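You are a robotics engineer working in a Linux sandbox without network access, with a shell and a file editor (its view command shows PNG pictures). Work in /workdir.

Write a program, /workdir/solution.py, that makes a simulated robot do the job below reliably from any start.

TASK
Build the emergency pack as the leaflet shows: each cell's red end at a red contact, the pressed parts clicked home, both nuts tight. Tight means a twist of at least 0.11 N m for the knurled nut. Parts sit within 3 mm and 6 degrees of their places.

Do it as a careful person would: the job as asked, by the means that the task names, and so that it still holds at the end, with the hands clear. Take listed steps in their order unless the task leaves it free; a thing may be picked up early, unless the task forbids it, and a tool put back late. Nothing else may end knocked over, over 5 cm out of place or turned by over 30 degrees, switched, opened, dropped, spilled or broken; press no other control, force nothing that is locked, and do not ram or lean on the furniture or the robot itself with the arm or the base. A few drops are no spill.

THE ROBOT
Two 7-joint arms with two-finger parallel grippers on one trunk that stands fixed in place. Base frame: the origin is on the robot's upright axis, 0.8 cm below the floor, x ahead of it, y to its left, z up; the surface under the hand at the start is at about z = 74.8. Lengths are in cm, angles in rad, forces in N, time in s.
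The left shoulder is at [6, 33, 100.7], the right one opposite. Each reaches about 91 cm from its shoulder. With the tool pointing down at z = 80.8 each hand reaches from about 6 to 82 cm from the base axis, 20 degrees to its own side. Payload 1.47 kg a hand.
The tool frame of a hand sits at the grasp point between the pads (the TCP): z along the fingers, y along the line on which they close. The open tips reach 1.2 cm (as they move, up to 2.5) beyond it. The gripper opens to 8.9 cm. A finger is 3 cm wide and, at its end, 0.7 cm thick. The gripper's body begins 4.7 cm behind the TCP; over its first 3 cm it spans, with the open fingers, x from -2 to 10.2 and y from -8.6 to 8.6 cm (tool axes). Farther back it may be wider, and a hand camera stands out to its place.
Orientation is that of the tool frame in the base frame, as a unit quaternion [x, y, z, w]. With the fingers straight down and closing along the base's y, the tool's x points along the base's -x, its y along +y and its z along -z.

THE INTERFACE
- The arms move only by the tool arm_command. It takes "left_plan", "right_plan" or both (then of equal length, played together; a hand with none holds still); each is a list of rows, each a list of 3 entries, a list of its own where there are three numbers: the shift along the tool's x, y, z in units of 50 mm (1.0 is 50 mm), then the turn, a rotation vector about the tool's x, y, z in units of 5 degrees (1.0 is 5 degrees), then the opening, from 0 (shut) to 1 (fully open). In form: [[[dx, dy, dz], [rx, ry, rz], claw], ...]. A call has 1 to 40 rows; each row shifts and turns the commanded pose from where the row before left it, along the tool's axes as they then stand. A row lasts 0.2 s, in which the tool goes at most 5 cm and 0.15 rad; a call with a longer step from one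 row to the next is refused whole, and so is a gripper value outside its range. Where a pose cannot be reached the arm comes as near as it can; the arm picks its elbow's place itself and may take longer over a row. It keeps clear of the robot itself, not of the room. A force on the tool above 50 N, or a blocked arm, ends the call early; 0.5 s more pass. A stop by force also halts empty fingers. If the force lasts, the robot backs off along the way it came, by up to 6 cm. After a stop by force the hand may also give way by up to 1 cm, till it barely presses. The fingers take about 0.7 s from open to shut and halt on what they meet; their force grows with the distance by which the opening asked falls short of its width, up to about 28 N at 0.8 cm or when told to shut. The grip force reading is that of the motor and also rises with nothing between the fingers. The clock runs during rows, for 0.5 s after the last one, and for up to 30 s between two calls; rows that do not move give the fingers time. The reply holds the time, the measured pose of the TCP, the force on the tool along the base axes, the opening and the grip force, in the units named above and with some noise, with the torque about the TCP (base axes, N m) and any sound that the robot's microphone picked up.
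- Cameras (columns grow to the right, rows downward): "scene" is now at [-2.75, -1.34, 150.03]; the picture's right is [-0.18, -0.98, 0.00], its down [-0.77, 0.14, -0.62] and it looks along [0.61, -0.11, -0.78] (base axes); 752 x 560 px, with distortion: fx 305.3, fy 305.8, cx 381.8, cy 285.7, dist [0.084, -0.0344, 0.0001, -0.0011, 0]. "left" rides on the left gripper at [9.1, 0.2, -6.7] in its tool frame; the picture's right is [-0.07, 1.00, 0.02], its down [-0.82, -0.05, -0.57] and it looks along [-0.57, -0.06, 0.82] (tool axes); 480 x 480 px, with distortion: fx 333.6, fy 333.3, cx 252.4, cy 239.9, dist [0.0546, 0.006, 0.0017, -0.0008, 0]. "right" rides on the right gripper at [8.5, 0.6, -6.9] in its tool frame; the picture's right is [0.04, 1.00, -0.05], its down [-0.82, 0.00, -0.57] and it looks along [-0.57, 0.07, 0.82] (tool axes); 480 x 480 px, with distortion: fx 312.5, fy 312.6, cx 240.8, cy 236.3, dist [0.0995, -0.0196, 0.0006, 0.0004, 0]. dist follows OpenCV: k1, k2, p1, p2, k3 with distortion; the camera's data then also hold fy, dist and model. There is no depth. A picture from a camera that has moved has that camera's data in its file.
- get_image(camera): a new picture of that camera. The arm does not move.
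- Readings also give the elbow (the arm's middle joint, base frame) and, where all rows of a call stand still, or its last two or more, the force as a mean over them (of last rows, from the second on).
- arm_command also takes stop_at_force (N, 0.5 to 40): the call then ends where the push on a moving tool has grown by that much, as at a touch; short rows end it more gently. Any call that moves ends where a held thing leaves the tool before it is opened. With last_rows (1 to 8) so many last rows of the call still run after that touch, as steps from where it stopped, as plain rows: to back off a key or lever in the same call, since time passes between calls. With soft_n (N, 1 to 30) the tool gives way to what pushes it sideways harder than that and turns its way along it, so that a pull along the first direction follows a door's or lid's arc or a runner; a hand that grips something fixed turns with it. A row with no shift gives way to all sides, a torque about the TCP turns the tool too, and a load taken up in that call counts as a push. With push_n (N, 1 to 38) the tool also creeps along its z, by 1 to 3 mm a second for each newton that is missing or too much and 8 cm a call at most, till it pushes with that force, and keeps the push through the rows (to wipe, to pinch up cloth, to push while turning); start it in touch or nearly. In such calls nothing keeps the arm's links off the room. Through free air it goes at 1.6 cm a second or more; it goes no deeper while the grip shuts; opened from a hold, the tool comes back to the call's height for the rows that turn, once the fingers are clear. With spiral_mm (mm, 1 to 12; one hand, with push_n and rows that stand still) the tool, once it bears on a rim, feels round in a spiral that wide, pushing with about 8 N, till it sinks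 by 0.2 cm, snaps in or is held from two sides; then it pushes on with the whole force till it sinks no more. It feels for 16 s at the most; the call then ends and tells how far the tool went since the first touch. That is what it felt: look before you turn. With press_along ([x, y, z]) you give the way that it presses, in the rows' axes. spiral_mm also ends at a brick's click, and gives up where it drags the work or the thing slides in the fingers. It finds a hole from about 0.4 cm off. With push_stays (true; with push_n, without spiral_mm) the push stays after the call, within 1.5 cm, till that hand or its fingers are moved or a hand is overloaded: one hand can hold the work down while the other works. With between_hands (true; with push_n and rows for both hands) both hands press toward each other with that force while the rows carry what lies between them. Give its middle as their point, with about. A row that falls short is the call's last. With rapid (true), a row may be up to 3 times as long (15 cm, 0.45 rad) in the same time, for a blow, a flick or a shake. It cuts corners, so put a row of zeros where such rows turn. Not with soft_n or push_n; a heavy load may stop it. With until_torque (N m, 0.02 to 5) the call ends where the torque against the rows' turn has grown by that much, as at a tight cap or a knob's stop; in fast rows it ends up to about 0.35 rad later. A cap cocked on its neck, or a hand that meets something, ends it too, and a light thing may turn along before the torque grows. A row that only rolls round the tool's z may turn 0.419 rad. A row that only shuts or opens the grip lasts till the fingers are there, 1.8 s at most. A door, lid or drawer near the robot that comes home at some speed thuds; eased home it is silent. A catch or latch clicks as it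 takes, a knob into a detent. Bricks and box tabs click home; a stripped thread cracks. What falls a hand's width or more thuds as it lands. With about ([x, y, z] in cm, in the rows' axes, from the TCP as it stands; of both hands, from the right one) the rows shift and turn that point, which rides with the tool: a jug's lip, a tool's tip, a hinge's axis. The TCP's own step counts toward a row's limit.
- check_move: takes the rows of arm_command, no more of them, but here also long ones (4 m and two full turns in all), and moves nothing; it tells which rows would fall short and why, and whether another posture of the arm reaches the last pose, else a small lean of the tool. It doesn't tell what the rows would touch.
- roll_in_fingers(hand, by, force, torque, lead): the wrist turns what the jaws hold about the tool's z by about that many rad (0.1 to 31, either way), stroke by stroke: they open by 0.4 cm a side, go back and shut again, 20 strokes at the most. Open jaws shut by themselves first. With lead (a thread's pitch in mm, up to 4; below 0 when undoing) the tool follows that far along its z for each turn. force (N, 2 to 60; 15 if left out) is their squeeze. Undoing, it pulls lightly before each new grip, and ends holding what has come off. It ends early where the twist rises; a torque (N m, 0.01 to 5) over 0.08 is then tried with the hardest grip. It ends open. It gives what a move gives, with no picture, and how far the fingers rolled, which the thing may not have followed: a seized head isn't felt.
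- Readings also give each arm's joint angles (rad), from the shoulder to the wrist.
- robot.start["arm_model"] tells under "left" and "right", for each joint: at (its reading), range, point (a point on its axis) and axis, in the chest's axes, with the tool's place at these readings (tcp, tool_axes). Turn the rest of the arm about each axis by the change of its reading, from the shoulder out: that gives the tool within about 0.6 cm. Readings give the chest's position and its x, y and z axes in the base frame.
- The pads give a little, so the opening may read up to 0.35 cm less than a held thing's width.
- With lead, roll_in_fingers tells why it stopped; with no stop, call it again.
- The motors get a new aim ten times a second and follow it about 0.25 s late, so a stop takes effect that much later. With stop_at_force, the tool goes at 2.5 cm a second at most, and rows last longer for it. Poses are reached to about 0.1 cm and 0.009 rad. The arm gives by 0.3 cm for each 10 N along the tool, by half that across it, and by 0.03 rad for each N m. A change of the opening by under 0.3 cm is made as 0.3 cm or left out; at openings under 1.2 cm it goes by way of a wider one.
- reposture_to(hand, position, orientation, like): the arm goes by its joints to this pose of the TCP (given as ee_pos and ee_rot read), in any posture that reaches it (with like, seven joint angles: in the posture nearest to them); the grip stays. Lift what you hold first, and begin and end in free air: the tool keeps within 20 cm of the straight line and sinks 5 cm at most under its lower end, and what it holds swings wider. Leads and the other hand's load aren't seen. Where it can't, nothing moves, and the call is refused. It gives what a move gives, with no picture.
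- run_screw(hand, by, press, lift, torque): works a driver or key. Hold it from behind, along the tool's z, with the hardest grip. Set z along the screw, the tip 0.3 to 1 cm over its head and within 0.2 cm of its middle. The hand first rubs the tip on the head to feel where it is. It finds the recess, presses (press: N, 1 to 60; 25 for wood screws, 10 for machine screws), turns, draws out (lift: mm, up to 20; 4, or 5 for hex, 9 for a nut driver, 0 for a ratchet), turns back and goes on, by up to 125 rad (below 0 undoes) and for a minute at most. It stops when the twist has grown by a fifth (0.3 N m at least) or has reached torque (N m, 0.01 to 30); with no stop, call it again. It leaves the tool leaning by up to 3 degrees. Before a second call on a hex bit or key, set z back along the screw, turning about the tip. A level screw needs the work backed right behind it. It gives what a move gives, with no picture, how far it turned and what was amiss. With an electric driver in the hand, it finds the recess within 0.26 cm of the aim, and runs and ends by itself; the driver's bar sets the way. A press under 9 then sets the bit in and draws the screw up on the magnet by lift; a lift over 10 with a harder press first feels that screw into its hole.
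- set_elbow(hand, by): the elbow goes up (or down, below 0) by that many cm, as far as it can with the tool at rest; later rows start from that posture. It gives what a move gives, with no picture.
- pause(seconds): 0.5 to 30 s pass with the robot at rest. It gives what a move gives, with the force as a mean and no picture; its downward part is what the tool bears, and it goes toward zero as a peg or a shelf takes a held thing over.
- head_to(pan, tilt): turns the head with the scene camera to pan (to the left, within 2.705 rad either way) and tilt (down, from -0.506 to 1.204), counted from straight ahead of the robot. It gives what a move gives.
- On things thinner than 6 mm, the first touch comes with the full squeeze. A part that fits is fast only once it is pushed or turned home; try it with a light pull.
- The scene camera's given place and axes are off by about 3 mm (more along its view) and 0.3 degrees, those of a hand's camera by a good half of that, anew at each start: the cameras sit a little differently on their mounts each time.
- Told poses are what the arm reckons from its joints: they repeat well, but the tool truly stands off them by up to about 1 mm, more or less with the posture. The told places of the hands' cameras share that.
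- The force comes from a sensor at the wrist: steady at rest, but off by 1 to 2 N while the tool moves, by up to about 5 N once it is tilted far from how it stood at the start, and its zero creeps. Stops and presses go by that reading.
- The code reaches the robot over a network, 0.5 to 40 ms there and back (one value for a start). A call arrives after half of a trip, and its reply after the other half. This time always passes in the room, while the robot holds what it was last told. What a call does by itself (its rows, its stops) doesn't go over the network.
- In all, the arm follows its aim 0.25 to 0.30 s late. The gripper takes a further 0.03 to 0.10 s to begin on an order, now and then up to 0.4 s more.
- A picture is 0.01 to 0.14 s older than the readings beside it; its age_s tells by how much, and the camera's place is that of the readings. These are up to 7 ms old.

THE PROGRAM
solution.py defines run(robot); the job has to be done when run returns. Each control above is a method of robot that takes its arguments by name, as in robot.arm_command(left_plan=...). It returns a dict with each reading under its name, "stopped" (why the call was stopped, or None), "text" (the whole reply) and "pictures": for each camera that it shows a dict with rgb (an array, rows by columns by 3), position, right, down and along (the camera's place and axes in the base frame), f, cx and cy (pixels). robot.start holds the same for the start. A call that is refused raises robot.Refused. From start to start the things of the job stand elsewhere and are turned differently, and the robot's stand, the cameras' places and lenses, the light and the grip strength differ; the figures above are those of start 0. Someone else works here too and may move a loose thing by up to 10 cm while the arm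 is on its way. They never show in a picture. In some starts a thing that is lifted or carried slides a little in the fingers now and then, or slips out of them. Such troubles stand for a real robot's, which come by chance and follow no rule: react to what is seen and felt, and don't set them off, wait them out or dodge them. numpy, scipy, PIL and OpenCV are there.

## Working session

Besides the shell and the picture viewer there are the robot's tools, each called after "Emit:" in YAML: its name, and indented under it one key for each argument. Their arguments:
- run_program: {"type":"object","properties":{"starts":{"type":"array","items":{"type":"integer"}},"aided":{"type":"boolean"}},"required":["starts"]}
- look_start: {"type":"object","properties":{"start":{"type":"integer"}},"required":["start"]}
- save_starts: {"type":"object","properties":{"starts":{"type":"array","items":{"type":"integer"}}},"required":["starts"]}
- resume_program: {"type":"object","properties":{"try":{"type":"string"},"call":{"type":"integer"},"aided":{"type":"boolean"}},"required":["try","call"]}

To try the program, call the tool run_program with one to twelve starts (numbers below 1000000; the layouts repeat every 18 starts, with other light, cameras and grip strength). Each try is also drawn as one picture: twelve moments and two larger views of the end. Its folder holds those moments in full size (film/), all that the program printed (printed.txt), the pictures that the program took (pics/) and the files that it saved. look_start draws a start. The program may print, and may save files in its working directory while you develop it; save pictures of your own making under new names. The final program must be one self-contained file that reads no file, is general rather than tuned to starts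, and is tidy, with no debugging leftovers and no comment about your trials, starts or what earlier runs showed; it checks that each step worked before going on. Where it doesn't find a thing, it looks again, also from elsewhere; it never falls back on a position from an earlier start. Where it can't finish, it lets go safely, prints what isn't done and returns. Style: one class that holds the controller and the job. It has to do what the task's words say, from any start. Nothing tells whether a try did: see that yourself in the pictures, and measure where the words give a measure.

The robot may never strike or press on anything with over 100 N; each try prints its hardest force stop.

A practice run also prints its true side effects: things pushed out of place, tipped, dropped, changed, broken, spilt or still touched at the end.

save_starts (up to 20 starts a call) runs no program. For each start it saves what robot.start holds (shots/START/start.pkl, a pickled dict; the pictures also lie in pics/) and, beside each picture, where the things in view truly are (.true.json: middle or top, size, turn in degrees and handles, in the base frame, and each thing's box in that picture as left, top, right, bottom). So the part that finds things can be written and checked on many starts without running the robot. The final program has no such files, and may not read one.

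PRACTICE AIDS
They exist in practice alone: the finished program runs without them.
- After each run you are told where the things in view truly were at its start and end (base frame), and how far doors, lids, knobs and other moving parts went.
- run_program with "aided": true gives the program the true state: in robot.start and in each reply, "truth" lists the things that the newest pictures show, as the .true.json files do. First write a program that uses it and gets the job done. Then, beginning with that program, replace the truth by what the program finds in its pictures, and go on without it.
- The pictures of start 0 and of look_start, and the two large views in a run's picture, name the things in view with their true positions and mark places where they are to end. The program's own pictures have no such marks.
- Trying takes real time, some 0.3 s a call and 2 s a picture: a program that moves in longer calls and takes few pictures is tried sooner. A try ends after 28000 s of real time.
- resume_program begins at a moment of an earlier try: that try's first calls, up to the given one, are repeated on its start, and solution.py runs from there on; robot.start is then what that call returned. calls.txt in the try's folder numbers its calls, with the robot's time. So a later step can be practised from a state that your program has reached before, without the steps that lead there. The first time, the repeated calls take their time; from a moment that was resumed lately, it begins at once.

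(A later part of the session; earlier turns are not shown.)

```bash
cd /workdir && cat src/d_plan.py src/e_job.py
```

```text
    # ------------------------------------------------------------------------------------------------------ planning

    def stance(self, hand, tool, width, gape, obstacles):
        """The posture for a grip of that width, if the hand can come down there with its fingers that much wider."""
        points = np.r_[hand_points(round(width + gape, 1)), hand_points(round(width + 0.5, 1))]
        posture = self.posture(hand, tool) if distance(obstacles, carry(tool, points)).min() > 0.15 else None
        if posture is None or self.posture(hand, shift(z=HOVER + 1) @ tool, posture) is None:
            return None
        failures = sum(plan.hand == hand and near(plan.source @ plan.grip, tool, 3, 20) for plan in self.failed)
        return posture if failures < 2 and self.clearance(hand, posture, points[:1], obstacles) > 0.15 else None

    def seat_grips(self, thing, seat):
        """The grips from above with which a thing can be put in its seat, each with its hand and posture there."""
        kind, goal, obstacles = KINDS[thing.name], self.chassis @ seat, self.obstacles(thing, pack=False)
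        reach = {hand: norm(self.outward(hand, goal)) for hand in HANDS}
        for hand, side in product([hand for hand in HANDS if reach[hand] <= max(69, min(reach.values()))], (0, 180)):
            grip = shift(*kind.hold[:2], kind.tip + tip_depth(kind.size[1])) @ turn("z", side) @ DOWN
            if (posture := self.stance(hand, goal @ grip, kind.size[1], 1, obstacles)) is not None:
                yield hand, grip, posture

    def plan_mounting(self, thing, seat):
        """How one hand can take a thing from above straight to its seat, or None."""
        kind, obstacles, plans = KINDS[thing.name], self.obstacles(thing), []
        if angle(thing.pose[:3, 2], UP) > 2 or thing.pose[2, 3] > self.table + 1.6:
            return None
        for (hand, grip, end), spin, gape in product(self.seat_grips(thing, seat), range(0, 360, kind.repeats or 30), GAPES):
            source = thing.pose @ turn("z", spin)
            start = self.stance(hand, source @ grip, kind.size[1], gape, obstacles)
            if start is not None:
                cost = (abs(start - end).max() + 3 * min(abs(start - self.joints(hand)).max(), 0.7) - 3 * gape
                        + 0.15 * norm(self.outward(hand, self.chassis @ seat)))
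                plans.append(Record(thing=thing, hand=hand, source=source, grip=grip, width=kind.size[1], gape=gape,
                                    seat=seat, cost=cost))
        return min(plans, key=lambda plan: plan.cost, default=None)

    @staticmethod
    def pad_place(heights, floor):
        """Where on the pads the middle of a part is held best, as across, depth from the tips and firmness.

        heights: for each lean of the tool in which the part is on the table, how high its middle is then.
        """
        across, depth = np.linspace(-1.5, 1.5, 61), 0.6
        for lean, height in heights.items():
            sine, cosine = -np.sin(np.radians(lean)), np.cos(np.radians(lean))
            depth = np.minimum(depth, (height - floor - 1.55 * abs(sine) + across * sine) / cosine)
        firmness = np.minimum(depth, 1.55 - abs(across)) - 0.01 * abs(across)
        return across[firmness.argmax()], depth[firmness.argmax()], firmness.max()

    def grips(self, thing):
        """Ways to hold a thing to carry it, or to roll it a quarter turn toward upright, each with its cost."""
        kind = KINDS[thing.name]
        low, high = kind.model.points.min(0), kind.model.points.max(0)
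        hold, size = (kind.hold, kind.size) if thing.pose[2, 2] > 0.7 else ((low + high) / 2, high - low)
        source = levelled(thing.pose, hold)
        for spin, roll in product(np.arange(0, 360, 7.5), (0, -90, 90)):
            local = inv(stand(source, hold) @ turn("z", spin)) @ source
            skew = 0 if kind.repeats == 0 and abs(source[2, 2]) > 0.5 else abs((spin + 45) % 90 - 45)
            (length, width, _), gain = abs(local[:3, :3]) @ size, (turn("y", roll) @ local)[2, 2] - local[2, 2]
            if width > 7 or (roll and (skew or gain < 0.5)):
                continue
            heights = {tilt: -lowest(kind.model, turn("y", tilt) @ local) for tilt in (0, TIPPING * roll)}
            for lean, floor in product(LEANS, (0.12, 0.4, 0.8, 1.1)):
                across, depth, firmness = self.pad_place({lean + tilt: heights[tilt] for tilt in heights}, floor)
                if abs(lean + TIPPING * roll) > max(LEANS) + 1 or firmness < -0.1:
                    continue
                grip = inv(local) @ turn("y", lean) @ DOWN @ shift(-across, 0, depth - tip_depth(width))
                for slide, gape in product((0, -0.17, 0.17, -0.33, 0.33) if length > 6.4 else (0,), GAPES):
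                    yield Record(thing=thing, source=source, local=local, grip=shift(slide * kind.size[0]) @ grip,
                                 width=width, gape=gape, roll=roll, seat=None, way=(spin, lean, slide),
                                 cost=abs(lean) / 100 + np.sqrt(skew) / 6 + abs(slide) + floor / 10 - firmness
                                 - 2 * gain - 0.4 * gape)

    def free_spots(self, thing, seat):
        """Places on the table with room round them and in straight reach of a hand that also reaches the seat."""
        hand = min(HANDS, key=lambda hand: norm(self.outward(hand, self.chassis @ seat)))
        spots = carry(self.chassis, list(product(range(-30, 31, 3), range(-28, -5, 3), [0])))
        spots[:, 2] = self.table
        room = distance(self.obstacles(thing, floor=-9), spots + 0.3 * UP) - KINDS[thing.name].size.min() / 2
        reach = norm((spots - self.arms[hand].points[0])[:, :2], axis=1)
        cost = norm(spots[:, :2] - (46, 0), axis=1) - 5 * np.minimum(room, 6) + self.random.uniform(0, 4, len(spots))
        return [spots[k] for k in np.argsort(cost) if room[k] > 2.5 and 38 < reach[k] < 67]

    def plan_moving(self, thing, seat):
        """How a hand can put a thing on a free spot, tipping it toward upright on the way if it can, or None."""
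        shape, obstacles, spots = KINDS[thing.name].model, self.obstacles(thing), self.free_spots(thing, seat)
        plans, beyond_reach = [Record(**vars(grip), hand=hand) for grip in self.grips(thing) for hand in HANDS], set()
        for plan in plans:
            there = np.allclose(self.arms[plan.hand].aim[:3, :3], (plan.source @ plan.grip)[:3, :3], atol=0.12)
            plan.cost += 0.001 * norm(self.outward(plan.hand, plan.source)) - 0.15 * there
        for plan in sorted(plans, key=lambda plan: plan.cost):
            tool, open_hand = plan.source @ plan.grip, hand_points(round(plan.width + plan.gape, 1))
            if (plan.hand, plan.way) in beyond_reach or self.posture(plan.hand, tool) is None:
                beyond_reach.add((plan.hand, plan.way))
            elif distance(shape.body, carry(plan.grip, open_hand)).min() > 0.1:
                start = self.stance(plan.hand, tool, plan.width, plan.gape, obstacles)
                if start is not None and any(self.plan_landing(plan, start, spot, obstacles) for spot in spots[:25]):
                    return plan
        return None

    def plan_landing(self, plan, start, spot, obstacles):
        """Adds to a plan the pose in which the thing is let go at the spot and that in which it ends, if there is one."""
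        kind, things, options = KINDS[plan.thing.name], self.obstacles(plan.thing, floor=-9), []
        for yaw in range(0, 360, 30):
            goal, result = (self.resting(kind, frame(spot) @ turn("z", yaw) @ turn("y", tilt) @ plan.local)
                            for tilt in (TIPPING * plan.roll, plan.roll))
            if (room := distance(things, carry(goal, kind.model.points[:100])).min()) > 2:
                end = self.stance(plan.hand, goal @ plan.grip, plan.width, GAPES[0], obstacles)
                options += [] if end is None else [(norm(end - start) - 0.5 * min(room, 5), goal, result)]
        if options:
            _, plan.goal, plan.result = min(options, key=lambda option: option[0])
        return bool(options)

    def plan_clearing(self, thing, seat, place, possible):
        """How to move off the loose part near a place that keeps something from being possible, or None."""
        loose = self.loose
        others = sorted((other for other in loose if other is not thing),
                        key=lambda other: distance(KINDS[other.name].model.body, carry(inv(other.pose) @ place, [UP]))[0])
        for count in range(min(3, len(others)) + 1):
            self.loose = others[count:]
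            found, self.loose = possible(), loose
            if found:
                return self.plan_moving(others[count - 1], seat) if count else None
        return None

    def plan(self, thing, seat):
        """The next move on a thing's way to its seat."""
        plan = (self.plan_mounting(thing, seat)
                or self.plan_clearing(thing, seat, self.chassis @ seat, lambda: any(self.seat_grips(thing, seat)))
                or self.plan_moving(thing, seat)
                or self.plan_clearing(thing, seat, thing.pose, lambda: self.plan_moving(thing, seat)))
        if plan is None:
            self.failed = []
            self.forget(thing)
            raise RuntimeError("no hand can take it where it lies")
        return plan

    def resting(self, kind, pose):
        return shift(z=self.table - lowest(kind.model, pose)) @ pose

    # ----------------------------------------------------------------------------------------------------- the bench

    def overview(self):
        """Views of the whole bench from high up; from other places each time."""
        views, self.overviews = [], self.overviews + 1
        for hand, y in SURVEY_LINES:
            aside = frame(self.random.uniform((-4, -2, -3), (1, 7, 0)) * (self.overviews > 1))
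            for x, lean in ((62, 0), (66, 35)):
                self.travel(hand, aside @ shift(x, y, 108) @ turn("y", -lean) @ turn("z", 180) @ DOWN)
                if self.arms[hand].claw < 1:
                    self.set_fingers(hand, FULL_OPENING)
                views.append(self.look(hand))
        return views

    def learn_bench(self):
        """Sets up the cameras and finds the jig, the leaflet, the tray and the parts."""
        starts = {hand: self.make_view(hand, self.robot.start["pictures"][hand]) for hand in HANDS}
        for hand in reversed(HANDS):
            self.swing(hand, np.r_[self.posture(hand, PARKED[hand])[:6], self.joints(hand)[6]])
        for _ in range(3):
            views = self.overview()
            for hand in HANDS:
                self.calibrate(hand, [view for view in views[1::2] if view.hand == hand] + [starts[hand]])
                self.arms[hand].gains = None
            views = [self.make_view(view.hand, view.picture) for view in views]
            chassis = self.find("chassis", views, (np.eye(4), ((40, 85), (-35, 35))), ROUGH_TABLE_HEIGHT, doubt=1)
            if chassis.score < FOUND:
                continue
            self.chassis, self.table = chassis.pose, chassis.pose[2, 3] - JIG_HEIGHT
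            plain = self.without(views, self.chassis, CHASSIS)
            leaflet, tray = (self.find(name, plain, (self.chassis, BENCH), self.table) for name in ("leaflet", "tray"))
            if leaflet.score > FOUND:
                self.leaflet, self.tray = leaflet, tray if tray.score > FOUND else None
                self.align_hands()
                return self.find_parts(views)
        raise RuntimeError("the jig and the leaflet were not found")

    def align_hands(self):
        """Takes the table's height, and how far the hands disagree about places, from close views of the jig."""
        places = {}
        for hand, x, side in (("left", -6, 0), ("right", 6, 180)):
            hover = self.chassis @ shift(x, 0, 10) @ turn("z", side) @ DOWN
            outward = self.outward(hand, hover)
            self.sight_pack(hand, frame(outward * min(68 / norm(outward) - 1, 0)) @ hover, doubt=0.3)
            places[hand] = self.chassis[:3, 3].copy()
        self.chassis[:3, 3] = sum(places.values()) / 2
        self.table = self.chassis[2, 3] - JIG_HEIGHT
        for hand, arm in self.arms.items():
            self.offsets[hand] = self.chassis[:3, 3] - places[hand]
            arm.aim = frame(self.offsets[hand]) @ arm.aim

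    def blank(self, views, things):
        """The views without the pack, the leaflet and these things."""
        views = self.without(views, self.chassis, self.pack_pieces())
        views = [self.past(view, "leaflet", self.leaflet.pose) for view in views]
        for thing in filter(None, things):
            views = self.without(views, thing.pose, KINDS[thing.name].model.pieces)
        return views

    def find_parts(self, views):
        """Finds the parts that are still to be mounted, passing over doubtful matches that have led to nothing."""
        misleading = [plan.thing for plan in self.failed if plan.thing.score < SURE]
        views, self.loose = self.blank(views, [self.tray, *misleading]), []
        for name in sorted((name for name, _ in STEPS[len(self.mounted):]), key=SEARCH_ORDER.index):
            thing = self.find_part(name, views, (self.chassis, BENCH), SURE)
            if thing.score > FOUND:
                self.loose.append(thing)
                views = self.without(views, thing.pose, KINDS[name].model.pieces)

    def two_views(self, hand, hover, offsets):
        """Looks from beside a pose, at the first of these offsets that has room, then from the pose itself."""
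        views, room, posture = [], self.free_air(hand), self.posture(hand, hover)
        for ahead, aside in offsets:
            pose = frame(ahead * np.cross(UP, hover[:3, 1]) + aside * hover[:3, 1] + UP) @ hover
            other = self.posture(hand, pose, posture)
            if other is not None and room(other) > 1 and (posture is None or abs(other - posture).max() < 1):
                self.travel(hand, pose)
                views.append(self.look(hand))
                break
        self.travel(hand, hover)
        return [*views, self.look(hand)]

    def sight_pack(self, hand, hover, doubt=0.003):
        """Hovers over the chassis and finds it anew, as this hand has it before it; returns the view from there."""
        load = self.arms[hand].load
        aside = 6 + (KINDS[load.thing.name].size[0] / 6 if load else 0)
        aside = np.copysign(aside, carry(inv(hover), self.arms[hand].aim[:3, 3])[1])
        views = self.two_views(hand, hover, ((0, aside), (0, -aside)))
        whole_view = views[-1]
        if load:
            views = [self.past(view, load.thing.name, view.tool @ inv(load.grip)) for view in views]
        resting = shift(z=self.table + JIG_HEIGHT - self.chassis[2, 3]) @ self.chassis
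        pose, support = self.refine_widely(model(self.pack_pieces(), 0.3), resting, views, (0.3, 0.3, doubt, 0.01, 0.01, 0.5))
        if support < 0.3:
            raise RuntimeError("the chassis is not seen where it was")
        self.chassis = levelled(pose, np.zeros(3))
        return whole_view

    def inspect(self, plan):
        """Hovers over a planned grip and takes the thing's pose from close by."""
        thing, kind, hover = plan.thing, KINDS[plan.thing.name], shift(z=HOVER) @ plan.source @ plan.grip
        self.set_fingers(plan.hand, plan.width + plan.gape)
        views = self.two_views(plan.hand, hover, ((max(kind.size[0] / 2 - 6.2, -5), 0), *AROUND))
        views = self.blank(views, [other for other in self.loose if other is not thing])
        for span in (3, 12):
            area = frame(carry(thing.pose, kind.hold)), [(-span, span)] * 2
            seen = self.find_part(thing.name, views, area, 0.8, belief=thing.pose)
            if seen.score > SURE:
                thing.pose, thing.score = seen.pose, seen.score
                return
        self.forget(thing)
        raise RuntimeError("it is not where it was seen")

    # ------------------------------------------------------------------------------------------------------ handling

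    def take(self, plan):
        """Comes down round a thing and shuts the fingers on it."""
        hand, arm, tool = plan.hand, self.arms[plan.hand], plan.source @ plan.grip
        arm.claw = min((plan.width + plan.gape) / FULL_OPENING, 1.0)
        self.glide(hand, shift(z=HOVER - 1) @ tool)
        if self.feel(hand, tool, step=0.25, force=4):
            if arm.aim[2, 3] > tool[2, 3] + 0.3:
                raise RuntimeError("the fingers met something on their way down")
            self.glide(hand, shift(z=0.1) @ arm.aim)
        self.set_fingers(hand, 0)
        least = KINDS[plan.thing.name].size.min() if plan.seat is None else plan.width
        if not least - 0.35 < self.opening(hand) < plan.width + 0.25:
            self.set_fingers(hand, max(self.opening(hand), plan.width) + 1)
            raise RuntimeError("the fingers did not close on it")
        x, _, z = carry(inv(tool), self.pose(hand)[:3, 3])
        plan.grip, arm.load = plan.grip @ shift(x, 0, z), plan

    def rise(self, hand, height=HOVER):
        self.glide(hand, shift(z=height) @ self.arms[hand].aim, step=1.0)

    def let_go(self, plan, gape):
        self.arms[plan.hand].load = None
        self.set_fingers(plan.hand, max(self.opening(plan.hand), plan.width) + gape)
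        self.rise(plan.hand)

    def set_down(self, plan, goal, result):
        """Lowers the held thing toward a pose till it touches, and leaves it there."""
        tool = goal @ plan.grip
        self.travel(plan.hand, shift(z=HOVER) @ tool)
        if not self.feel(plan.hand, shift(z=0.8) @ tool, step=0.3, force=4):
            self.feel(plan.hand, shift(z=-0.8) @ tool)
        plan.thing.pose = result
        self.let_go(plan, GAPES[0])

    def in_hand(self, plan, view, expected):
        """The pose of the held thing in the frame of the tool, or None if it is not near the expected one."""
        kind = KINDS[plan.thing.name]
        x, _, z = carry(expected, kind.hold) - self.arms[plan.hand].camera_mount[:3, 3]
        along_sight = view.tool @ turn("y", np.degrees(np.arctan2(x, z)))
        pose, support = self.refine(kind.model, view.tool @ expected, [view], (0.3, 0.03, 0.005, 0.3, 2, 0.3),
                                    axes=along_sight[:3, :3], reaches=(8, 6, 4, 3, 2, 2))
        return inv(view.tool) @ pose if support > 0.3 else None

    def mount(self, plan):
        """Carries the part just gripped to its seat and makes it fast there."""
        hand, kind = plan.hand, KINDS[plan.thing.name]
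        taken = self.in_hand(plan, self.look(hand), inv(plan.grip))
        if taken is None or not near(taken, inv(plan.grip), 0.3, 7, kind.hold):
            self.let_go(plan, plan.gape)
            raise RuntimeError("it does not lie in the fingers as planned")
        self.rise(hand)
        view = self.sight_pack(hand, shift(z=max(kind.lead + 1.5, 3.8)) @ self.chassis @ plan.seat @ plan.grip)
        held = self.in_hand(plan, view, taken)
        if held is None or norm(carry(held - taken, kind.model.points), axis=1).mean() > 0.11:
            raise RuntimeError("it slid in the fingers")
        clicks = self.clicks
        self.insert(plan)
        tight = plan.thing.name == "nut" and self.tighten(hand)
        if kind.push and self.clicks == clicks:
            self.press(hand, self.chassis @ plan.seat @ plan.grip, kind.push)
        plan.thing.pose = self.chassis @ plan.seat
        self.let_go(plan, 1)
        if kind.push == FIRM_PUSH and self.clicks == clicks:
            self.press_with_tips(plan)
            if self.clicks == clicks:
                raise RuntimeError("it did not click home")
        if plan.thing.name == "nut" and not tight:
            raise RuntimeError("it did not come tight")
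        if not self.seen_seated(plan):
            if not tight and self.clicks == clicks:
                raise RuntimeError("it is not seen in its seat")
            print(f"{plan.thing.name}: it is fast, but not clearly seen in its seat")

    def insert(self, plan):
        """Lowers the held part into its seat; if it is caught, it is tried round the spot where it went deepest."""
        hand, kind = plan.hand, KINDS[plan.thing.name]
        spots, best_spot, least_height = list(PROBES), (0, 0), np.inf
        while spots:
            spot = spots.pop(norm(np.subtract(spots, best_spot) * (1, 1.2), axis=1).argmin())
            home = self.chassis @ plan.seat @ shift(*spot) @ plan.grip
            self.glide(hand, shift(z=kind.lead) @ home, step=0.7, still=1)
            if not self.feel(hand, shift(z=-0.5) @ home):
                break
            height = self.pose(hand)[2, 3] - home[2, 3]
            if height < kind.seated:
                return
            if height < least_height - 0.06:
                best_spot, least_height = spot, height
            self.rise(hand, 0.4)
        raise RuntimeError("it does not find its way into its seat")

    def press(self, hand, home, most):
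        """Pushes down by small steps, giving way to the sides, till a click or that force; then takes the load off."""
        arm, clicks, outward = self.arms[hand], self.clicks, self.outward(hand, home)
        touch = arm.aim
        for _ in range(30):
            force = self.force(hand)
            if force[2] > (10 if self.clicks > clicks else most) or self.pose(hand)[2, 3] < home[2, 3] - 0.35:
                break
            step = 0.2 if force[2] < most - 5 else 0.1
            self.glide(hand, frame(0.02 * force * [1, 1, 0] - step * (UP + 0.35 * outward / norm(outward))) @ arm.aim, still=2)
        self.glide(hand, shift(z=self.pose(hand)[2, 3] - touch[2, 3]) @ touch, step=0.4)

    def press_with_tips(self, plan):
        """Presses a part home from above, where the grip was too weak for it."""
        hand, kind = plan.hand, KINDS[plan.thing.name]
        opening = 2 if plan.thing.name == "hood" else 0
        top = self.chassis @ plan.seat @ frame(kind.hold + UP * (kind.size[2] / 2 + tip_depth(opening)))
        homes = [top @ turn("z", yaw) @ DOWN for yaw in (-90, 90, 0, 180)]
        obstacles = self.obstacles(plan.thing, pack=False)
        home = next((home for home in homes if self.stance(hand, home, opening, 0, obstacles) is not None), None)
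        if home is None:
            raise RuntimeError("there is no room to press it home")
        self.set_fingers(hand, opening)
        self.travel(hand, shift(z=HOVER) @ home)
        if not self.feel(hand, shift(z=kind.seated + 0.3) @ home, step=0.3, force=4):
            self.feel(hand, shift(z=-0.4) @ home)
            self.press(hand, home, kind.push)
        self.rise(hand)

    def tighten(self, hand):
        """Runs the held nut down its stud till the twist is there; undoes it again if it jams on the way."""
        self.arms[hand].load, rolled = None, 0
        for _ in range(6):
            stopped = self.order(hand, None, self.robot.roll_in_fingers, hand=hand, by=25, force=30, torque=NUT_TWIST,
                                 lead=NUT_PITCH)
            rolled += self.readings["fingers rolled"]
            if stopped and "torque asked for" in stopped:
                if rolled / (2 * np.pi) * NUT_PITCH > 0.75 * NUT_THREAD:
                    return True
                self.order(hand, None, self.robot.roll_in_fingers, hand=hand, by=-rolled - 2, force=40, lead=-NUT_PITCH)
                break
        return False

    def seen_seated(self, plan):
        shape, view, seat = KINDS[plan.thing.name].model, self.look(plan.hand), self.chassis @ plan.seat
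        pose, support = self.refine_widely(shape, seat, [view], (0.3, 0.3, 0.03, 0.1, 0.1, 4))
        return support > 0.3 and near(pose, seat, 0.3, 6)

    # ------------------------------------------------------------------------------------------------------- the job

    def choose(self, name):
        """The loose part for a step; of two alike, one that fell on the pack, else the left one, as the seats go."""
        if len(self.loose) + len(self.mounted) < len(STEPS):
            self.find_parts(self.overview())
        things = [thing for thing in self.loose if thing.name == name]
        if not things:
            self.failed = []
            raise RuntimeError("it is not to be seen on the bench")
        pack = body([carry(self.chassis, solid) for _, solid in self.pack_pieces()])
        return max(things, key=lambda thing: (distance(pack, thing.pose[None, :3, 3])[0] < 1, thing.pose[1, 3]))

    def bring_home(self, thing, seat):
        """Looks at a thing and moves it, as often as it takes to have it in its seat."""
        plan = self.plan(thing, seat)
        try:
            for _ in range(10):
                self.inspect(plan)
                plan = self.plan(thing, seat)
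                if near(self.arms[plan.hand].aim, shift(z=HOVER) @ plan.source @ plan.grip, 1.6, 16):
                    self.take(plan)
                    if plan.seat is not None:
                        return self.mount(plan)
                    self.rise(plan.hand)
                    self.set_down(plan, plan.goal, plan.result)
                    plan = self.plan(thing, seat)
            raise RuntimeError("it does not come to lie so that it can be mounted")
        except RuntimeError:
            self.failed.append(plan)
            raise

    def free_hands(self):
        """Lifts the hands off the work and puts back what they hold."""
        for hand, arm in self.arms.items():
            if arm.aim[2, 3] < self.table + 10:
                self.rise(hand, min(HOVER, self.table + 11 - arm.aim[2, 3]))
            if arm.load:
                self.set_down(arm.load, arm.load.source, arm.load.source)

    def do_step(self, name, seat):
        for _ in range(12):
            try:
                self.free_hands()
                thing = self.choose(name)
                self.bring_home(thing, seat)
            except (RuntimeError, self.robot.Refused) as trouble:
                print(f"{name}: {trouble}")
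            else:
                self.forget(thing)
                self.mounted.append((name, seat))
                self.failed = []
                return
        raise RuntimeError(f"the {name} could not be mounted")

    def build(self):
        try:
            self.learn_bench()
            for name, seat in STEPS:
                self.do_step(name, seat)
            print("The pack is built.")
        except (RuntimeError, self.robot.Refused) as trouble:
            print(f"Stopped: {trouble}. Not done: {', '.join(name for name, _ in STEPS[len(self.mounted):])}.")
        try:
            self.free_hands()
            for hand in sorted(HANDS, key=lambda hand: self.arms[hand].aim[2, 3]):
                self.travel(hand, PARKED[hand])
        except (RuntimeError, self.robot.Refused) as trouble:
            print(f"The hands could not be drawn back: {trouble}.")


def run(robot):
    PackBuilder(robot).build()
```

```bash
cd /workdir && cat dev/harness.py; echo ------; cat dev/drop.py; echo ------; cat dv.py; echo ------; cat ed.py; echo -----; cat t4.py; echo ----; cat t2.py; echo ----; cat t1.py; echo; cat sm.py; ls runs | tail -30
```

```text
# ======== development harness ========
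import pickle, time, os
np.set_printoptions(suppress=True, precision=2, linewidth=200)
TN={'chassis':'pack chassis','board':'charger board','fuse':'plug-in fuse','cell':'battery cell','hood':'long hood','button':'test button','cover':'end cover','nut':'knurled nut'}
def desc(T):
    if T is None: return 'None'
    ax=T[:2,0] if abs(T[2,0])<.7 else T[:2,2]
    return f"({T[0,3]:.2f},{T[1,3]:.2f},{T[2,3]:.2f} yaw {np.degrees(np.arctan2(ax[1],ax[0])):.1f} tilt {angle(T[:3,2],UP):.1f})"
class Dev(PackBuilder):
    def __init__(s,robot):
        s.f=open('log.txt','w'); s.shots=open('shots.pkls','wb'); s.n=0; s.calls=0; s.truth=[]; s.what='survey'; s.t0=time.time(); s.worst=(99,)
        super().__init__(robot)
    def log(s,*a): print(f"{s.calls}/{s.n} t{s.readings.get('t',0):.0f}",*a,file=s.f,flush=True)
    def state(s): return dict(offsets=s.offsets,table=s.table,chassis=s.chassis,leaflet=s.leaflet,tray=s.tray,loose=s.loose,mounted=s.mounted,arms=s.arms,readings={k:v for k,v in s.readings.items() if k not in('pictures','truth')})
    def look(s,hand):
        r=s.robot.get_image(camera=hand); s.calls+=1; s.truth=r.get('truth') or []
        pickle.dump(dict(n=s.n,call=s.calls,what=s.what,hand=hand,pic=r['pictures'][hand],truth=s.truth,state=s.state()),s.shots); s.shots.flush(); s.n+=1
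        return s.make_view(hand,r['pictures'][hand])
    def true(s,name,pose):
        ts=[t for t in s.truth if t['name']==TN.get(name,name)]
        if not ts: return 'no truth'
        Q=carry(pose,KINDS[name].model.points); P=(Q.max(0)+Q.min(0))/2; t=min(ts,key=lambda t:norm(t['centre']-P))
        return f"err {np.r_[(P-t['centre'])[:2],Q[:,2].min()-t['foot_top_z'][0]]} tyaw {t['yaw']} ttilt {t['tilt']}"
    def order(s,hand,aim,control,/,**k):
        s.calls+=1
        try: return super().order(hand,aim,control,**k)
        except s.robot.Refused as e: s.calls-=1; aim=None; s.readings['text']=''; s.log('   | REFUSED',str(e)[:60],bool(s.arms[hand].load),s.joints(hand),np.array(k.get('like',[]))); raise
        finally:
            r=s.readings; extra=[l for l in r['text'].split('\n') if l and not l.startswith(('left_','right_','chest','head pan','t:','left joints','right joints','truth')) and 'changed by as much' not in l]
            if extra: s.log('   |',' / '.join(extra)[:300],s.force(hand),'w',s.opening(hand),'z %.2f'%s.pose(hand)[2,3])
            if s.leaflet is not None:
                q=s.joints(hand); e=carry(inv(s.chassis),r[hand+'_elbow'])
                if abs(q[2])>.6 or e[0]>47: s.log('   elbow',hand,q,e)
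            if aim is not None and not r['stopped'] and s.what!='press' and not near(aim,s.pose(hand),.2,1.5): s.log('   OFF',hand,desc(inv(aim)@s.pose(hand)),s.joints(hand))
    def find_parts(s,views):
        super().find_parts(views); s.log('parts',' '.join(f"{t.name[:5]}{t.score:.2f}{t.pose[:2,3].round()}" for t in s.loose)); pickle.dump(s.state(),open(f'world{s.overviews}.pkl','wb'))
    def align_hands(s):
        s.what='table'; super().align_hands(); s.log('table %.2f'%s.table,[round(t['foot_top_z'][0]-.6,2) for t in s.truth if t['name']=='pack chassis'],s.offsets['left'])
    def overview(s): s.what='survey'; return super().overview()
    def refine(s,*a,**k): s.last=super().refine(*a,**k); return s.last
    def judge(s,*a): r=super().judge(*a); s.judged=getattr(s,'judged',[])+[r]; return r
    def sight_pack(s,hand,*a,**k):
        old=s.chassis; r=super().sight_pack(hand,*a,**k)
        s.log('  pack',hand,'moved',desc(inv(old)@s.last[0]),'sup %.2f'%s.last[1]); return r
    def inspect(s,plan):
        s.what='inspect '+plan.thing.name; old=plan.thing.pose; s.judged=[]
        try: super().inspect(plan)
        finally: s.log(' inspect',plan.thing.name,plan.hand,desc(plan.thing.pose),'d %.1f'%norm((old-plan.thing.pose)[:3,3]),'sc',np.array([j.score for j in s.judged if j.pose is plan.thing.pose][:1] or [-max([j.score for j in s.judged],default=0)]),s.true(plan.thing.name,plan.thing.pose))
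    def take(s,plan):
        s.what='take'; T=plan.source@plan.grip; g=plan.grip
        try: super().take(plan)
        finally: s.log(' take',plan.hand,'mount' if plan.seat is not None else f'move {np.array(plan.way)} roll {plan.roll} to {desc(plan.goal)}','gape',plan.gape,'w %.2f/%.2f'%(s.opening(plan.hand),plan.width),'g',s.readings[plan.hand+'_finger_force'],'off',(inv(g)@plan.grip)[:3,3],s.joints(plan.hand)[3:])
    def in_hand(s,plan,view,expected):
        r=super().in_hand(plan,view,expected); P=inv(view.tool)@s.last[0]; h=KINDS[plan.thing.name].hold
        s.log('  held',plan.thing.name,'first' if s.what=='take' else 'second',carry(P,h)-carry(expected,h),np.degrees(rotation_vector(P[:3,:3]@expected[:3,:3].T)).round(1),'sup %.2f'%s.last[1],s.true(plan.thing.name,view.tool@inv(plan.grip))); s.what='seat '+plan.thing.name; return r
    def insert(s,plan):
        s.home=s.chassis@plan.seat@plan.grip; s.felt=[]
        try: super().insert(plan)
        finally: s.log('  insert',plan.thing.name,np.array(s.felt)); s.home=None
    def feel(s,hand,aim,*a,**k):
        r=super().feel(hand,aim,*a,**k)
        if getattr(s,'home',None) is not None: s.felt.append(s.pose(hand)[2,3]-s.home[2,3])
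        elif r: s.log('   touch %.2f above aim'%(s.pose(hand)[2,3]-aim[2,3]),s.force(hand))
        return r
    def glide(s,hand,*a,**k):
        super().glide(hand,*a,**k)
        if s.what=='press': s.trace.append((s.force(hand),s.pose(hand)[2,3]))
    def press(s,hand,home,most):
        s.what='press'; s.trace=[(s.force(hand),s.pose(hand)[2,3])]; c=s.clicks
        try: super().press(hand,home,most)
        finally: s.what='check'; s.log('  press','click' if s.clicks>c else 'NOCLICK','peak',max((f for f,_ in s.trace),key=lambda f:f[2]),'z',np.array([z-home[2,3] for _,z in s.trace[-4:]]),'end',s.trace[-1][0],'n',len(s.trace))
    def refine_widely(s,*a): s.last=super().refine_widely(*a); return s.last
    def seen_seated(s,plan):
        s.what='check '+plan.thing.name
        try: return super().seen_seated(plan)
        finally: s.log(' seat',plan.thing.name,desc(inv(s.chassis@plan.seat)@s.last[0]),'sup %.2f'%s.last[1],s.true(plan.thing.name,s.chassis@plan.seat))
    def bring_home(s,thing,seat):
        try: super().bring_home(thing,seat)
        except RuntimeError as e: s.log('TROUBLE',thing.name,e); raise
def run(robot):
    b=Dev(robot); b.build(); b.log('end',len(b.mounted),'real %.0f'%(time.time()-b.t0))
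------
class Drop(Dev):
    """lets chosen parts fall over the pack, once each"""
    def sight_pack(s,hand,hover,*a,**k):
        arm=s.arms[hand]; i=len(s.mounted)
        if not hasattr(s,'rng'):
            seed=int(s.robot.start['pictures']['left']['rgb'].astype(int).sum()); s.rng=np.random.default_rng(seed+SALT); s.todo=set(s.rng.choice(12,DROPS,replace=False))
        if arm.load and i in s.todo:
            s.todo.remove(i); plan=arm.load
            d=s.chassis[:3,:3]@s.rng.uniform((-3,-2,0),(3,2,1.5))
            s.travel(hand,frame(d)@hover); arm.load=None; s.set_fingers(hand,s.opening(hand)+1); s.forget(plan.thing)
            s.glide(hand,shift(z=3)@arm.aim,still=10); s.what='dropped '+plan.thing.name; s.look(hand)
            s.log('DROP',plan.thing.name,[(carry(inv(s.chassis),t['centre']),t['tilt']) for t in s.truth if t['name']==TN.get(plan.thing.name,plan.thing.name)])
            raise RuntimeError('dropped on purpose')
        return super().sight_pack(hand,hover,*a,**k)
SALT,DROPS=0,5
def run(robot):
    b=Drop(robot); b.build(); b.log('end',len(b.mounted),'real %.0f'%(time.time()-b.t0))
------
import pickle,sys,time,glob,json,numpy as np
exec(''.join(open(f).read() for f in sorted(glob.glob('/workdir/src/[a-z]_*.py'))))
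from mont import mont
np.set_printoptions(suppress=True,precision=2,linewidth=170)
TN={'chassis':'pack chassis','board':'charger board','fuse':'plug-in fuse','cell':'battery cell','hood':'long hood','button':'test button','cover':'end cover','nut':'knurled nut'}
NT={v:k for k,v in TN.items()}
def builder(s): return PackBuilder(Record(start=pickle.load(open(f'/workdir/shots/{s}/start.pkl','rb'))))
def desc(T):
    ax=T[:2,0] if abs(T[2,0])<.7 else T[:2,2]
    return f"({T[0,3]:.2f},{T[1,3]:.2f},{T[2,3]:.2f} yaw {np.degrees(np.arctan2(ax[1],ax[0])):.1f} tilt {angle(T[:3,2],UP):.0f})"
def overlay(b,V,items,sc=2,crop=None):
    im=cv2.resize((255*(V.image[:,:,::-1]/255)**0.75).astype(np.uint8),None,fx=sc,fy=sc,interpolation=cv2.INTER_CUBIC)
    for shape,pose in items:
        eye=carry(inv(pose),V.camera[:3,3]); a,c=(((eye-shape.points)*n).sum(1)>0 for n in shape.normals)
        i=np.flatnonzero(((a!=c)|(a&shape.sharp))&V.free[b.pixels(V,carry(pose,shape.points))]); i=i[~hidden(shape.body,shape.points[i],eye)]
        for u in b.project(V,carry(pose,shape.points[i])): cv2.circle(im,tuple(np.round(((u+.5)*sc-.5)*16).astype(int)),12,(0,255,255),-1,cv2.LINE_AA,4)
    if crop:
        u=b.project(V,carry(items[0][1],items[0][0].points.mean(0)))*sc; im=cv2.getRectSubPix(im,(crop,crop),(float(int(u[0])),float(int(u[1]))))
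    return im
_cache={}
def shots(run):
    if run not in _cache:
        _cache.clear(); out=[]; f=open(f'/workdir/runs/{run}/shots.pkls','rb')
        try:
            while True: out.append(pickle.load(f))
        except (EOFError,pickle.UnpicklingError): pass
        _cache[run]=out
    return _cache[run]
def revive(x):
    b=PackBuilder.__new__(PackBuilder); vars(b).update(pickle.loads(pickle.dumps(x['state']))); b.random=np.random.default_rng(0); b.overviews=1; b.failed=[]; b.offsets=getattr(b,'offsets',{h:np.zeros(3) for h in HANDS}); return b
def getview(x): return revive(x).make_view(x['hand'],x['pic'])
def show(run,idx,cols=4,sc=1,name='a',crop=(0,480,0,480)):
    ims=[]
    for i in idx:
        x=shots(run)[i]; im=(255*(x['pic']['rgb'][crop[0]:crop[1],crop[2]:crop[3],::-1]/255)**.8).astype(np.uint8).copy(); cv2.putText(im,f"{i} {x['what']}",(3,12),0,0.4,(0,255,255),1); ims.append(im)
    mont(ims,cols,f'/workdir/v/{name}.png',sc)
------
def sub(path,old,new,count=1):
    p='/workdir/src/'+path if '/' not in path else path
    s=open(p).read(); assert s.count(old)>=1,('missing',old[:60]); assert count==0 or s.count(old)==count,('many',old[:60]); open(p,'w').write(s.replace(old,new))
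def between(path,a,b,new):
    p='/workdir/src/'+path if '/' not in path else path
    s=open(p).read(); i=s.index(a); j=s.index(b,i+1) if b else len(s); open(p,'w').write(s[:i]+new+s[j:])
-----
# replay inspections
from dv import *
def truth_of(x,name,pose):
    ts=[t for t in x['truth'] if t['name']==TN.get(name,name)]
    if not ts: return None,None
    Q=carry(pose,KINDS[name].model.points); P=(Q.max(0)+Q.min(0))/2; t=min(ts,key=lambda t:norm(t['centre']-P))
    return t,np.r_[(P-t['centre'])[:2],Q[:,2].min()-t['foot_top_z'][0]]
def replay(run,i):
    S=shots(run); x=S[i]; name=x['what'][8:]; b=revive(x); Vs=[getview(y) for y in S[i-1:i+1] if y['what']==x['what'] and x['call']-y['call']<4]
    th=min([t for t in b.loose if t.name==name],key=lambda t:norm((t.pose-b.arms[x['hand']].aim)[:2,3]))
    b.set_fingers=lambda *a:0; b.two_views=lambda *a:Vs; J=[]; j0=b.judge
    def judge(*a): J.append(j0(*a)); return J[-1]
    b.judge=judge
    try: b.inspect(Record(thing=th,source=np.eye(4),grip=np.eye(4),hand=x['hand'],width=1,gape=1))
    except RuntimeError: return b,Vs,th,None,max([j.score for j in J],default=0)
    m=[j for j in J if j.pose is th.pose][-1]
    return b,Vs,th,m,m.merit-max([j.merit for j in J if not b.alike(KINDS[name],th.pose,j.pose,1,20)],default=0)
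def pairs(run):
    S=shots(run); return [i for i,x in enumerate(S) if x['what'].startswith('inspect') and not (i+1<len(S) and S[i+1]['what']==x['what'] and S[i+1]['call']-x['call']<4)]
if __name__=='__main__':
  for run in sys.argv[1:]:
    ok=[]
    for i in pairs(run):
        t0=time.time(); b,Vs,th,m,lead=replay(run,i); t,e=truth_of(shots(run)[i],th.name,th.pose)
        if m is None: ok.append(f'{i}{th.name[:3]}:LOST{lead:.2f}'); continue
        rp=(KINDS[th.name].repeats if abs(th.pose[2,2])>.5 else 360) or 1; ax=th.pose[:2,0] if abs(th.pose[2,0])<.7 else th.pose[:2,2]
        if t is None or abs(e).max()>.15 or abs((np.degrees(np.arctan2(ax[1],ax[0]))-t['yaw']+rp/2)%rp-rp/2)>2 or (abs(angle(th.pose[:3,2],UP)-t['tilt'])>2 and th.name!='cell') or lead<.1: print(run,i,th.name,desc(th.pose),'sc %.2f lead %.2f'%(m.score,lead),e,t and (t['yaw'],t['tilt']),'%.1fs'%(time.time()-t0))
        else: ok.append(f'{th.name[:3]}{m.score:.2f}+{lead:.1f}')
    print(run,' '.join(ok).replace('0.','.'))
----
from dv import *
from tools_truth import things
def world(s):
    b=builder(s); T=things(s)
    for t in things((s+18)%36) if s%18!=5 else []:
        if not any(t['name']==o['name'] and norm(np.subtract(t['centre'],o['centre'])[:2])<.5 for o in T): T.append(t)
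    if s<12:
        for x in pickle.load(open(f'runs/007_start{s}/shots.pkl','rb')):
            for t in x['read']['truth']:
                if not any(t['name']==o['name'] and norm(np.subtract(t['centre'],o['centre'])[:2])<1.5 for o in T): T.append(t)
    c=[t for t in T if t['name']=='pack chassis'][0]; b.table=c['foot_top_z'][0]-.6; b.chassis=shift(*c['centre'][:2],b.table+.6)@turn('z',c['yaw'])
    b.leaflet=Record(name='leaflet',pose=b.chassis@shift(0,21,-.6))
    for t in T:
        n=NT.get(t['name'],t['name']); P=shift(*t['centre'][:2],b.table)@turn('z',t['yaw'])
        if n=='leaflet': b.leaflet=Record(name='leaflet',pose=P@shift(0,-9.55,0))
        elif n in SEARCH_ORDER:
            if n=='fuse': P=b.resting(KINDS[n],P@ON_SIDE@shift(z=-.75))
            b.loose.append(Record(name=n,pose=P,score=.9))
    return b
def simulate(b):
    out=[]; ok=True
    def put(h,P):
        q=b.posture(h,P); b.arms[h].aim=P
        if q is not None: b.readings[h+'_joint angles']=q
    for h in HANDS: put(h,PARKED[h])
    def go(h,P):
        try: st=b.route(h,P,(11,15,21,29)); r=f"{b.forward(h,st[-1])[0][2,3]-b.table:.0f}"+'t'*(len(st)>2)
        except RuntimeError: r='NOWAY'
        put(h,P); return r
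    for name,seat in STEPS:
        th=b.choose(name); o=name[:4]+':'
        for k in range(6):
            try: p=b.plan(th,seat)
            except RuntimeError: o+='FAIL'+desc(th.pose); ok=False; break
            put(*[(h,PARKED[h]) for h in HANDS if h!=p.hand][0]); b.readings[p.hand+'_gripper_width']=p.width+p.gape
            r1=go(p.hand,shift(z=HOVER)@p.source@p.grip); b.arms[p.hand].load=p
            r2=go(p.hand,shift(z=HOVER)@(p.goal if p.seat is None else b.chassis@seat)@p.grip); b.arms[p.hand].load=None
            o+=('' if p.thing is th else '<'+p.thing.name[:4]+'>')+p.hand[0].upper()+('n' if p.gape<1 else '')+(f'[{r1},{r2}]' if 't' in r1+r2 or 'N' in r1+r2 or max(int(r1),int(r2))>16 else ''); ok&='N' not in r1+r2
            if p.seat is not None: break
            o+=f"({abs((p.way[0]+45)%90-45):.0f},{p.way[1]}{',s'*(p.way[2]!=0)})"; p.thing.pose=p.result
        else: o+='LOOP'; ok=False
        b.loose=[t for t in b.loose if t is not th]; b.mounted.append((name,seat))
        if len(o)>6: out.append(o)
    return ok,' '.join(out)
if __name__=='__main__':
  for s in eval(sys.argv[1]):
    t0=time.time(); ok,r=simulate(world(s)); print(s,f'{time.time()-t0:.0f}s',ok,r,flush=True)
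----
# replay of the survey
from dv import *
for run in sys.argv[1:]:
    S=shots(run); b=revive(S[min(10,len(S)-1)]); t0=time.time(); views=[]
    for x in S[:6]: b.readings=x['state']['readings']; views.append(b.make_view(x['hand'],x['pic']))
    c=b.find("chassis", views, (np.eye(4), ((40, 85), (-35, 35))), ROUGH_TABLE_HEIGHT, doubt=1)
    plain=b.without(views,b.chassis,CHASSIS); L,T=(b.find(n,plain,(b.chassis,BENCH),b.table) for n in ('leaflet','tray'))
    b.find_parts(views); tr=[t for x in S[:6] for t in x['truth']]; out=[]
    for th in b.loose:
        Q=carry(th.pose,KINDS[th.name].model.points); P=(Q.max(0)+Q.min(0))/2; t=min([t for t in tr if t['name']==TN.get(th.name,th.name)],key=lambda t:norm(t['centre']-P))
        e=norm(P-t['centre']); tl=angle(th.pose[:3,2],UP)
        if e>.8 or th.score<.62 or (abs(tl-t['tilt'])>10 and th.name!='cell'): out.append(f"{th.name[:4]} sc{th.score:.2f} e{e:.1f} t{tl:.0f}")
    print(run,len(b.loose),'%.0fs'%(time.time()-t0),'ch %.2f %.1f leaf %.2f %.1f tray %.2f %.1f'%(c.score,norm((c.pose-b.chassis)[:3]),L.score,norm((carry(L.pose,(0,9.7,0))-[t for t in tr if 'leaf' in t['name']][0]['centre'])[:2]),T.score,norm((T.pose-b.tray.pose)[:3,3]) if b.tray else -1),*out,flush=True)

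# compact summary of dev logs
import sys,re,glob
for f in sorted(sum([glob.glob(f'/workdir/runs/{a}*/log.txt') if '_' not in a else [f'/workdir/runs/{a}/log.txt'] for a in sys.argv[1:]],[])):
    out=[]; odd=[]
    for l in open(f):
        l=re.sub(r' +',' ',l.strip().replace('np.float64','')).replace('[ ','['); m=re.match(r'(\d+/\d+) t\d+ (\S+) ?(.*)',l)
        if not m: continue
        n,k,r=m.groups(); nums=lambda s:[float(x) for x in re.findall(r'-?\d+\.?\d*',s)]
        if k=='inspect':
            out.append('i'); e=re.search(r'err \[(.*?)\]',r); sc=nums(r.split(' sc ')[1])[0]
            if sc<.7 or (e and max(map(abs,nums(e[1])))>.22): odd.append(l)
        elif k=='take': out.append(r[0].upper()+('' if 'mount' in r else '(%d,%d)'%(abs((nums(r)[0]+45)%90-45),nums(r)[1])))
        elif k=='insert': out.append(':'+r[:3]+(str(len(nums(r))) if len(nums(r))!=1 else ''))
        elif k=='press' and not out[-1].startswith(':cov'): out.append(('+' if r.startswith('click') else '-')+'%d'%nums(r)[2])
        elif k=='seat': out.append(' ')
        elif k=='held':
            v=nums(r)
            if max(map(abs,v[:3]))>(.15 if 'first' in r else .04) or v[6]<.4: odd.append(l[:95])
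        elif k=='TROUBLE': out.append('!'); odd+=[l]*('on purpose' not in l and 'slipped' not in l)
        elif k=='DROP': odd.append(l); out.append('D')
        elif k=='end': out.append(l)
        elif k=='parts':
            if r.count('[')!=12 and not out: odd.append(l)
            out.append('S ')
        elif k=='table':
            if len(nums(r))>1 and abs(nums(r)[0]-nums(r)[1])>.09: odd.append(l)
        elif (k=='OFF' and max(map(abs,nums(r)[:3]))>.3) or (k=='elbow' and nums(r)[7]>47) or (k=='|' and not re.match(r'(heard: snap( \[|,? snap)|fingers rolled)',r)) or 'crack' in r: odd.append(l)
    print(f.split('/')[-2],''.join(out))
    for l in odd[:14]: print('     ',l[:210])
017_start47
017_start49
017_start50
017_start51
018_start40
019_start40
020_start19
020_start20
020_start21
020_start23
020_start25
020_start30
020_start34
020_start35
020_start39
020_start40
020_start41
020_start51
021_start0
021_start10
021_start11
021_start13
021_start14
021_start15
021_start16
021_start2
021_start4
021_start6
021_start8
021_start9
```

```bash
cd /workdir; df -h /workdir | tail -1; du -sh runs
```

```text
/dev/vda        252G  6.9G   75G   9% /
5.3G	runs
```

```bash
cd /workdir && grep -l "TROUBLE button" runs/0[12]*/log.txt; for f in $(grep -l "TROUBLE button it slipped" runs/0[12]*/log.txt); do echo $f; grep -B6 -A8 "TROUBLE button it slipped" $f | cut -c1-220; done
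```

```text
runs/015_start7/log.txt
runs/017_start36/log.txt
runs/017_start41/log.txt
runs/020_start23/log.txt
runs/021_start15/log.txt
runs/021_start16/log.txt
runs/021_start8/log.txt
runs/020_start23/log.txt
374/63 t552  inspect button left (80.91,24.19,73.20 yaw -15.6 tilt 0.0) d 0.3 sc [0.97] err [-0.09 -0.01  0.  ] tyaw -79.0 ttilt 0
377/63 t559  take left move [ 22.5 -10.    0. ] roll 0 to (43.70,1.34,73.20 yaw -22.5 tilt 0.0) gape 1.8 w 1.60/2.09 g 27.9 off [-0.08 -0.   -0.01] [ 0.59 -0.1   1.07 -2.86]
387/63 t577    touch 0.81 above aim [ 0.1 -0.6  0.4]
396/65 t587  inspect button left (43.69,1.31,73.20 yaw -1.5 tilt 0.0) d 0.0 sc [0.98] err [-0.01  0.01  0.  ] tyaw -85.0 ttilt 0
399/65 t594  take left mount gape 1.8 w 1.55/1.60 g 28.2 off [0.03 0.   0.07] [ 2.16 -0.05  0.57 -1.91]
400/66 t594   held button first [ 0.03 -0.    0.03] [-0.1 -0.3 -0. ] sup 0.93 err [-0.04  0.06  0.03] tyaw -85.0 ttilt 0
403/66 t598 TROUBLE button it slipped out of the fingers
419/68 t622    | heard: thud [ 0.1 -0.5  0. ] w 8.83 z 106.66
429/72 t632 parts cover0.93[ 62. -33.] cover0.88[ 49. -12.] butto0.54[44. 17.] nut0.89[76. -3.] nut0.91[ 73. -18.]
435/74 t648  inspect button left (44.97,15.52,73.98 yaw 41.5 tilt 90.0) d 1.6 sc [0.92] err [0.01 0.01 0.  ] tyaw 132.0 ttilt 87
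440/76 t653  inspect button left (44.95,15.54,73.98 yaw 41.4 tilt 90.0) d 0.0 sc [0.9] err [-0.01  0.02  0.  ] tyaw 132.0 ttilt 87
443/76 t660  take left move [ 90. -10.   0.] roll 90 to (46.59,0.90,73.44 yaw 60.0 tilt 18.0) gape 1.8 w 1.60/1.56 g 27.9 off [-0.03 -0.    0.07] [2.29 0.28 0.64 0.82]
452/76 t677    touch 0.60 above aim [-0.7 -0.6  0.8]
461/78 t687  inspect button left (46.75,1.09,73.20 yaw -4.6 tilt 0.0) d 0.1 sc [0.98] err [ 0.05 -0.01  0.  ] tyaw 150.0 ttilt 0
464/78 t694  take left mount gape 1.8 w 1.55/1.60 g 27.8 off [0.   0.   0.09] [ 2.05 -0.01  0.61  2.16]
runs/021_start15/log.txt
542/89 t810   press click peak [-1.2 -0.1 24.3] z [0.13 0.09 0.01 0.02] end [ 2.9 -3.2 -0.6] n 12
545/90 t814  seat hood (-0.02,0.00,0.03 yaw -0.2 tilt 0.2) sup 0.94 err [ 0.07 -0.01  0.  ] tyaw 91.0 ttilt 0
552/92 t821  inspect button left (72.90,18.82,73.71 yaw 2.2 tilt 0.0) d 0.2 sc [0.98] err [-0.    0.02  0.01] tyaw -165.0 ttilt 0
555/92 t829  take left mount gape 1.8 w 1.60/1.60 g 27.9 off [-0.03  0.    0.07] [ 1.12 -0.02  1.03  2.35]
556/93 t829   held button first [-0.02  0.   -0.02] [-0.  -1.6 -0. ] sup 0.90 err [-0.02  0.03  0.01] tyaw -165.0 ttilt 0
560/93 t834    | stopped in row 3 (left hand): the held thing left the tool; the commanded pose is now the measured one [ 0.3 -0.3  0.1] w 0.0 z 85.35
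560/93 t834 TROUBLE button it slipped out of the fingers
576/95 t857    | heard: thud, thud [ 0.  -0.2  0. ] w 8.87 z 107.89
586/99 t867 parts cover0.93[74. 54.] cover0.85[ 54. -14.] butto0.89[55. 33.] nut0.84[47. 10.] nut0.76[67. -8.]
592/101 t882  inspect button left (54.47,33.27,74.49 yaw -34.3 tilt 90.0) d 0.1 sc [0.97] err [0.05 0.14 0.31] tyaw -124.0 ttilt 90
595/101 t889  take left move [ 90. -10.   0.] roll 90 to (44.09,-0.89,73.94 yaw 60.0 tilt 18.0) gape 1.8 w 1.57/1.56 g 28.1 off [-0.04  0.   -0.03] [ 1.96 -0.13  0.83 -0.46]
604/101 t906    touch 0.65 above aim [-0.1 -0.3  0.6]
614/103 t920  inspect button left (44.22,-0.82,73.71 yaw -168.4 tilt 0.0) d 0.1 sc [0.93] err [ 0.12 -0.02  0.01] tyaw -54.0 ttilt 0
617/103 t927  take left mount gape 1.8 w 1.60/1.60 g 28.1 off [ 0.02  0.   -0.  ] [ 2.08 -0.01  0.61 -0.64]
618/104 t927   held button first [ 0.03 -0.    0.03] [-0.   2.5  0. ] sup 0.80 err [0.04 0.03 0.06] tyaw -54.0 ttilt 0
```

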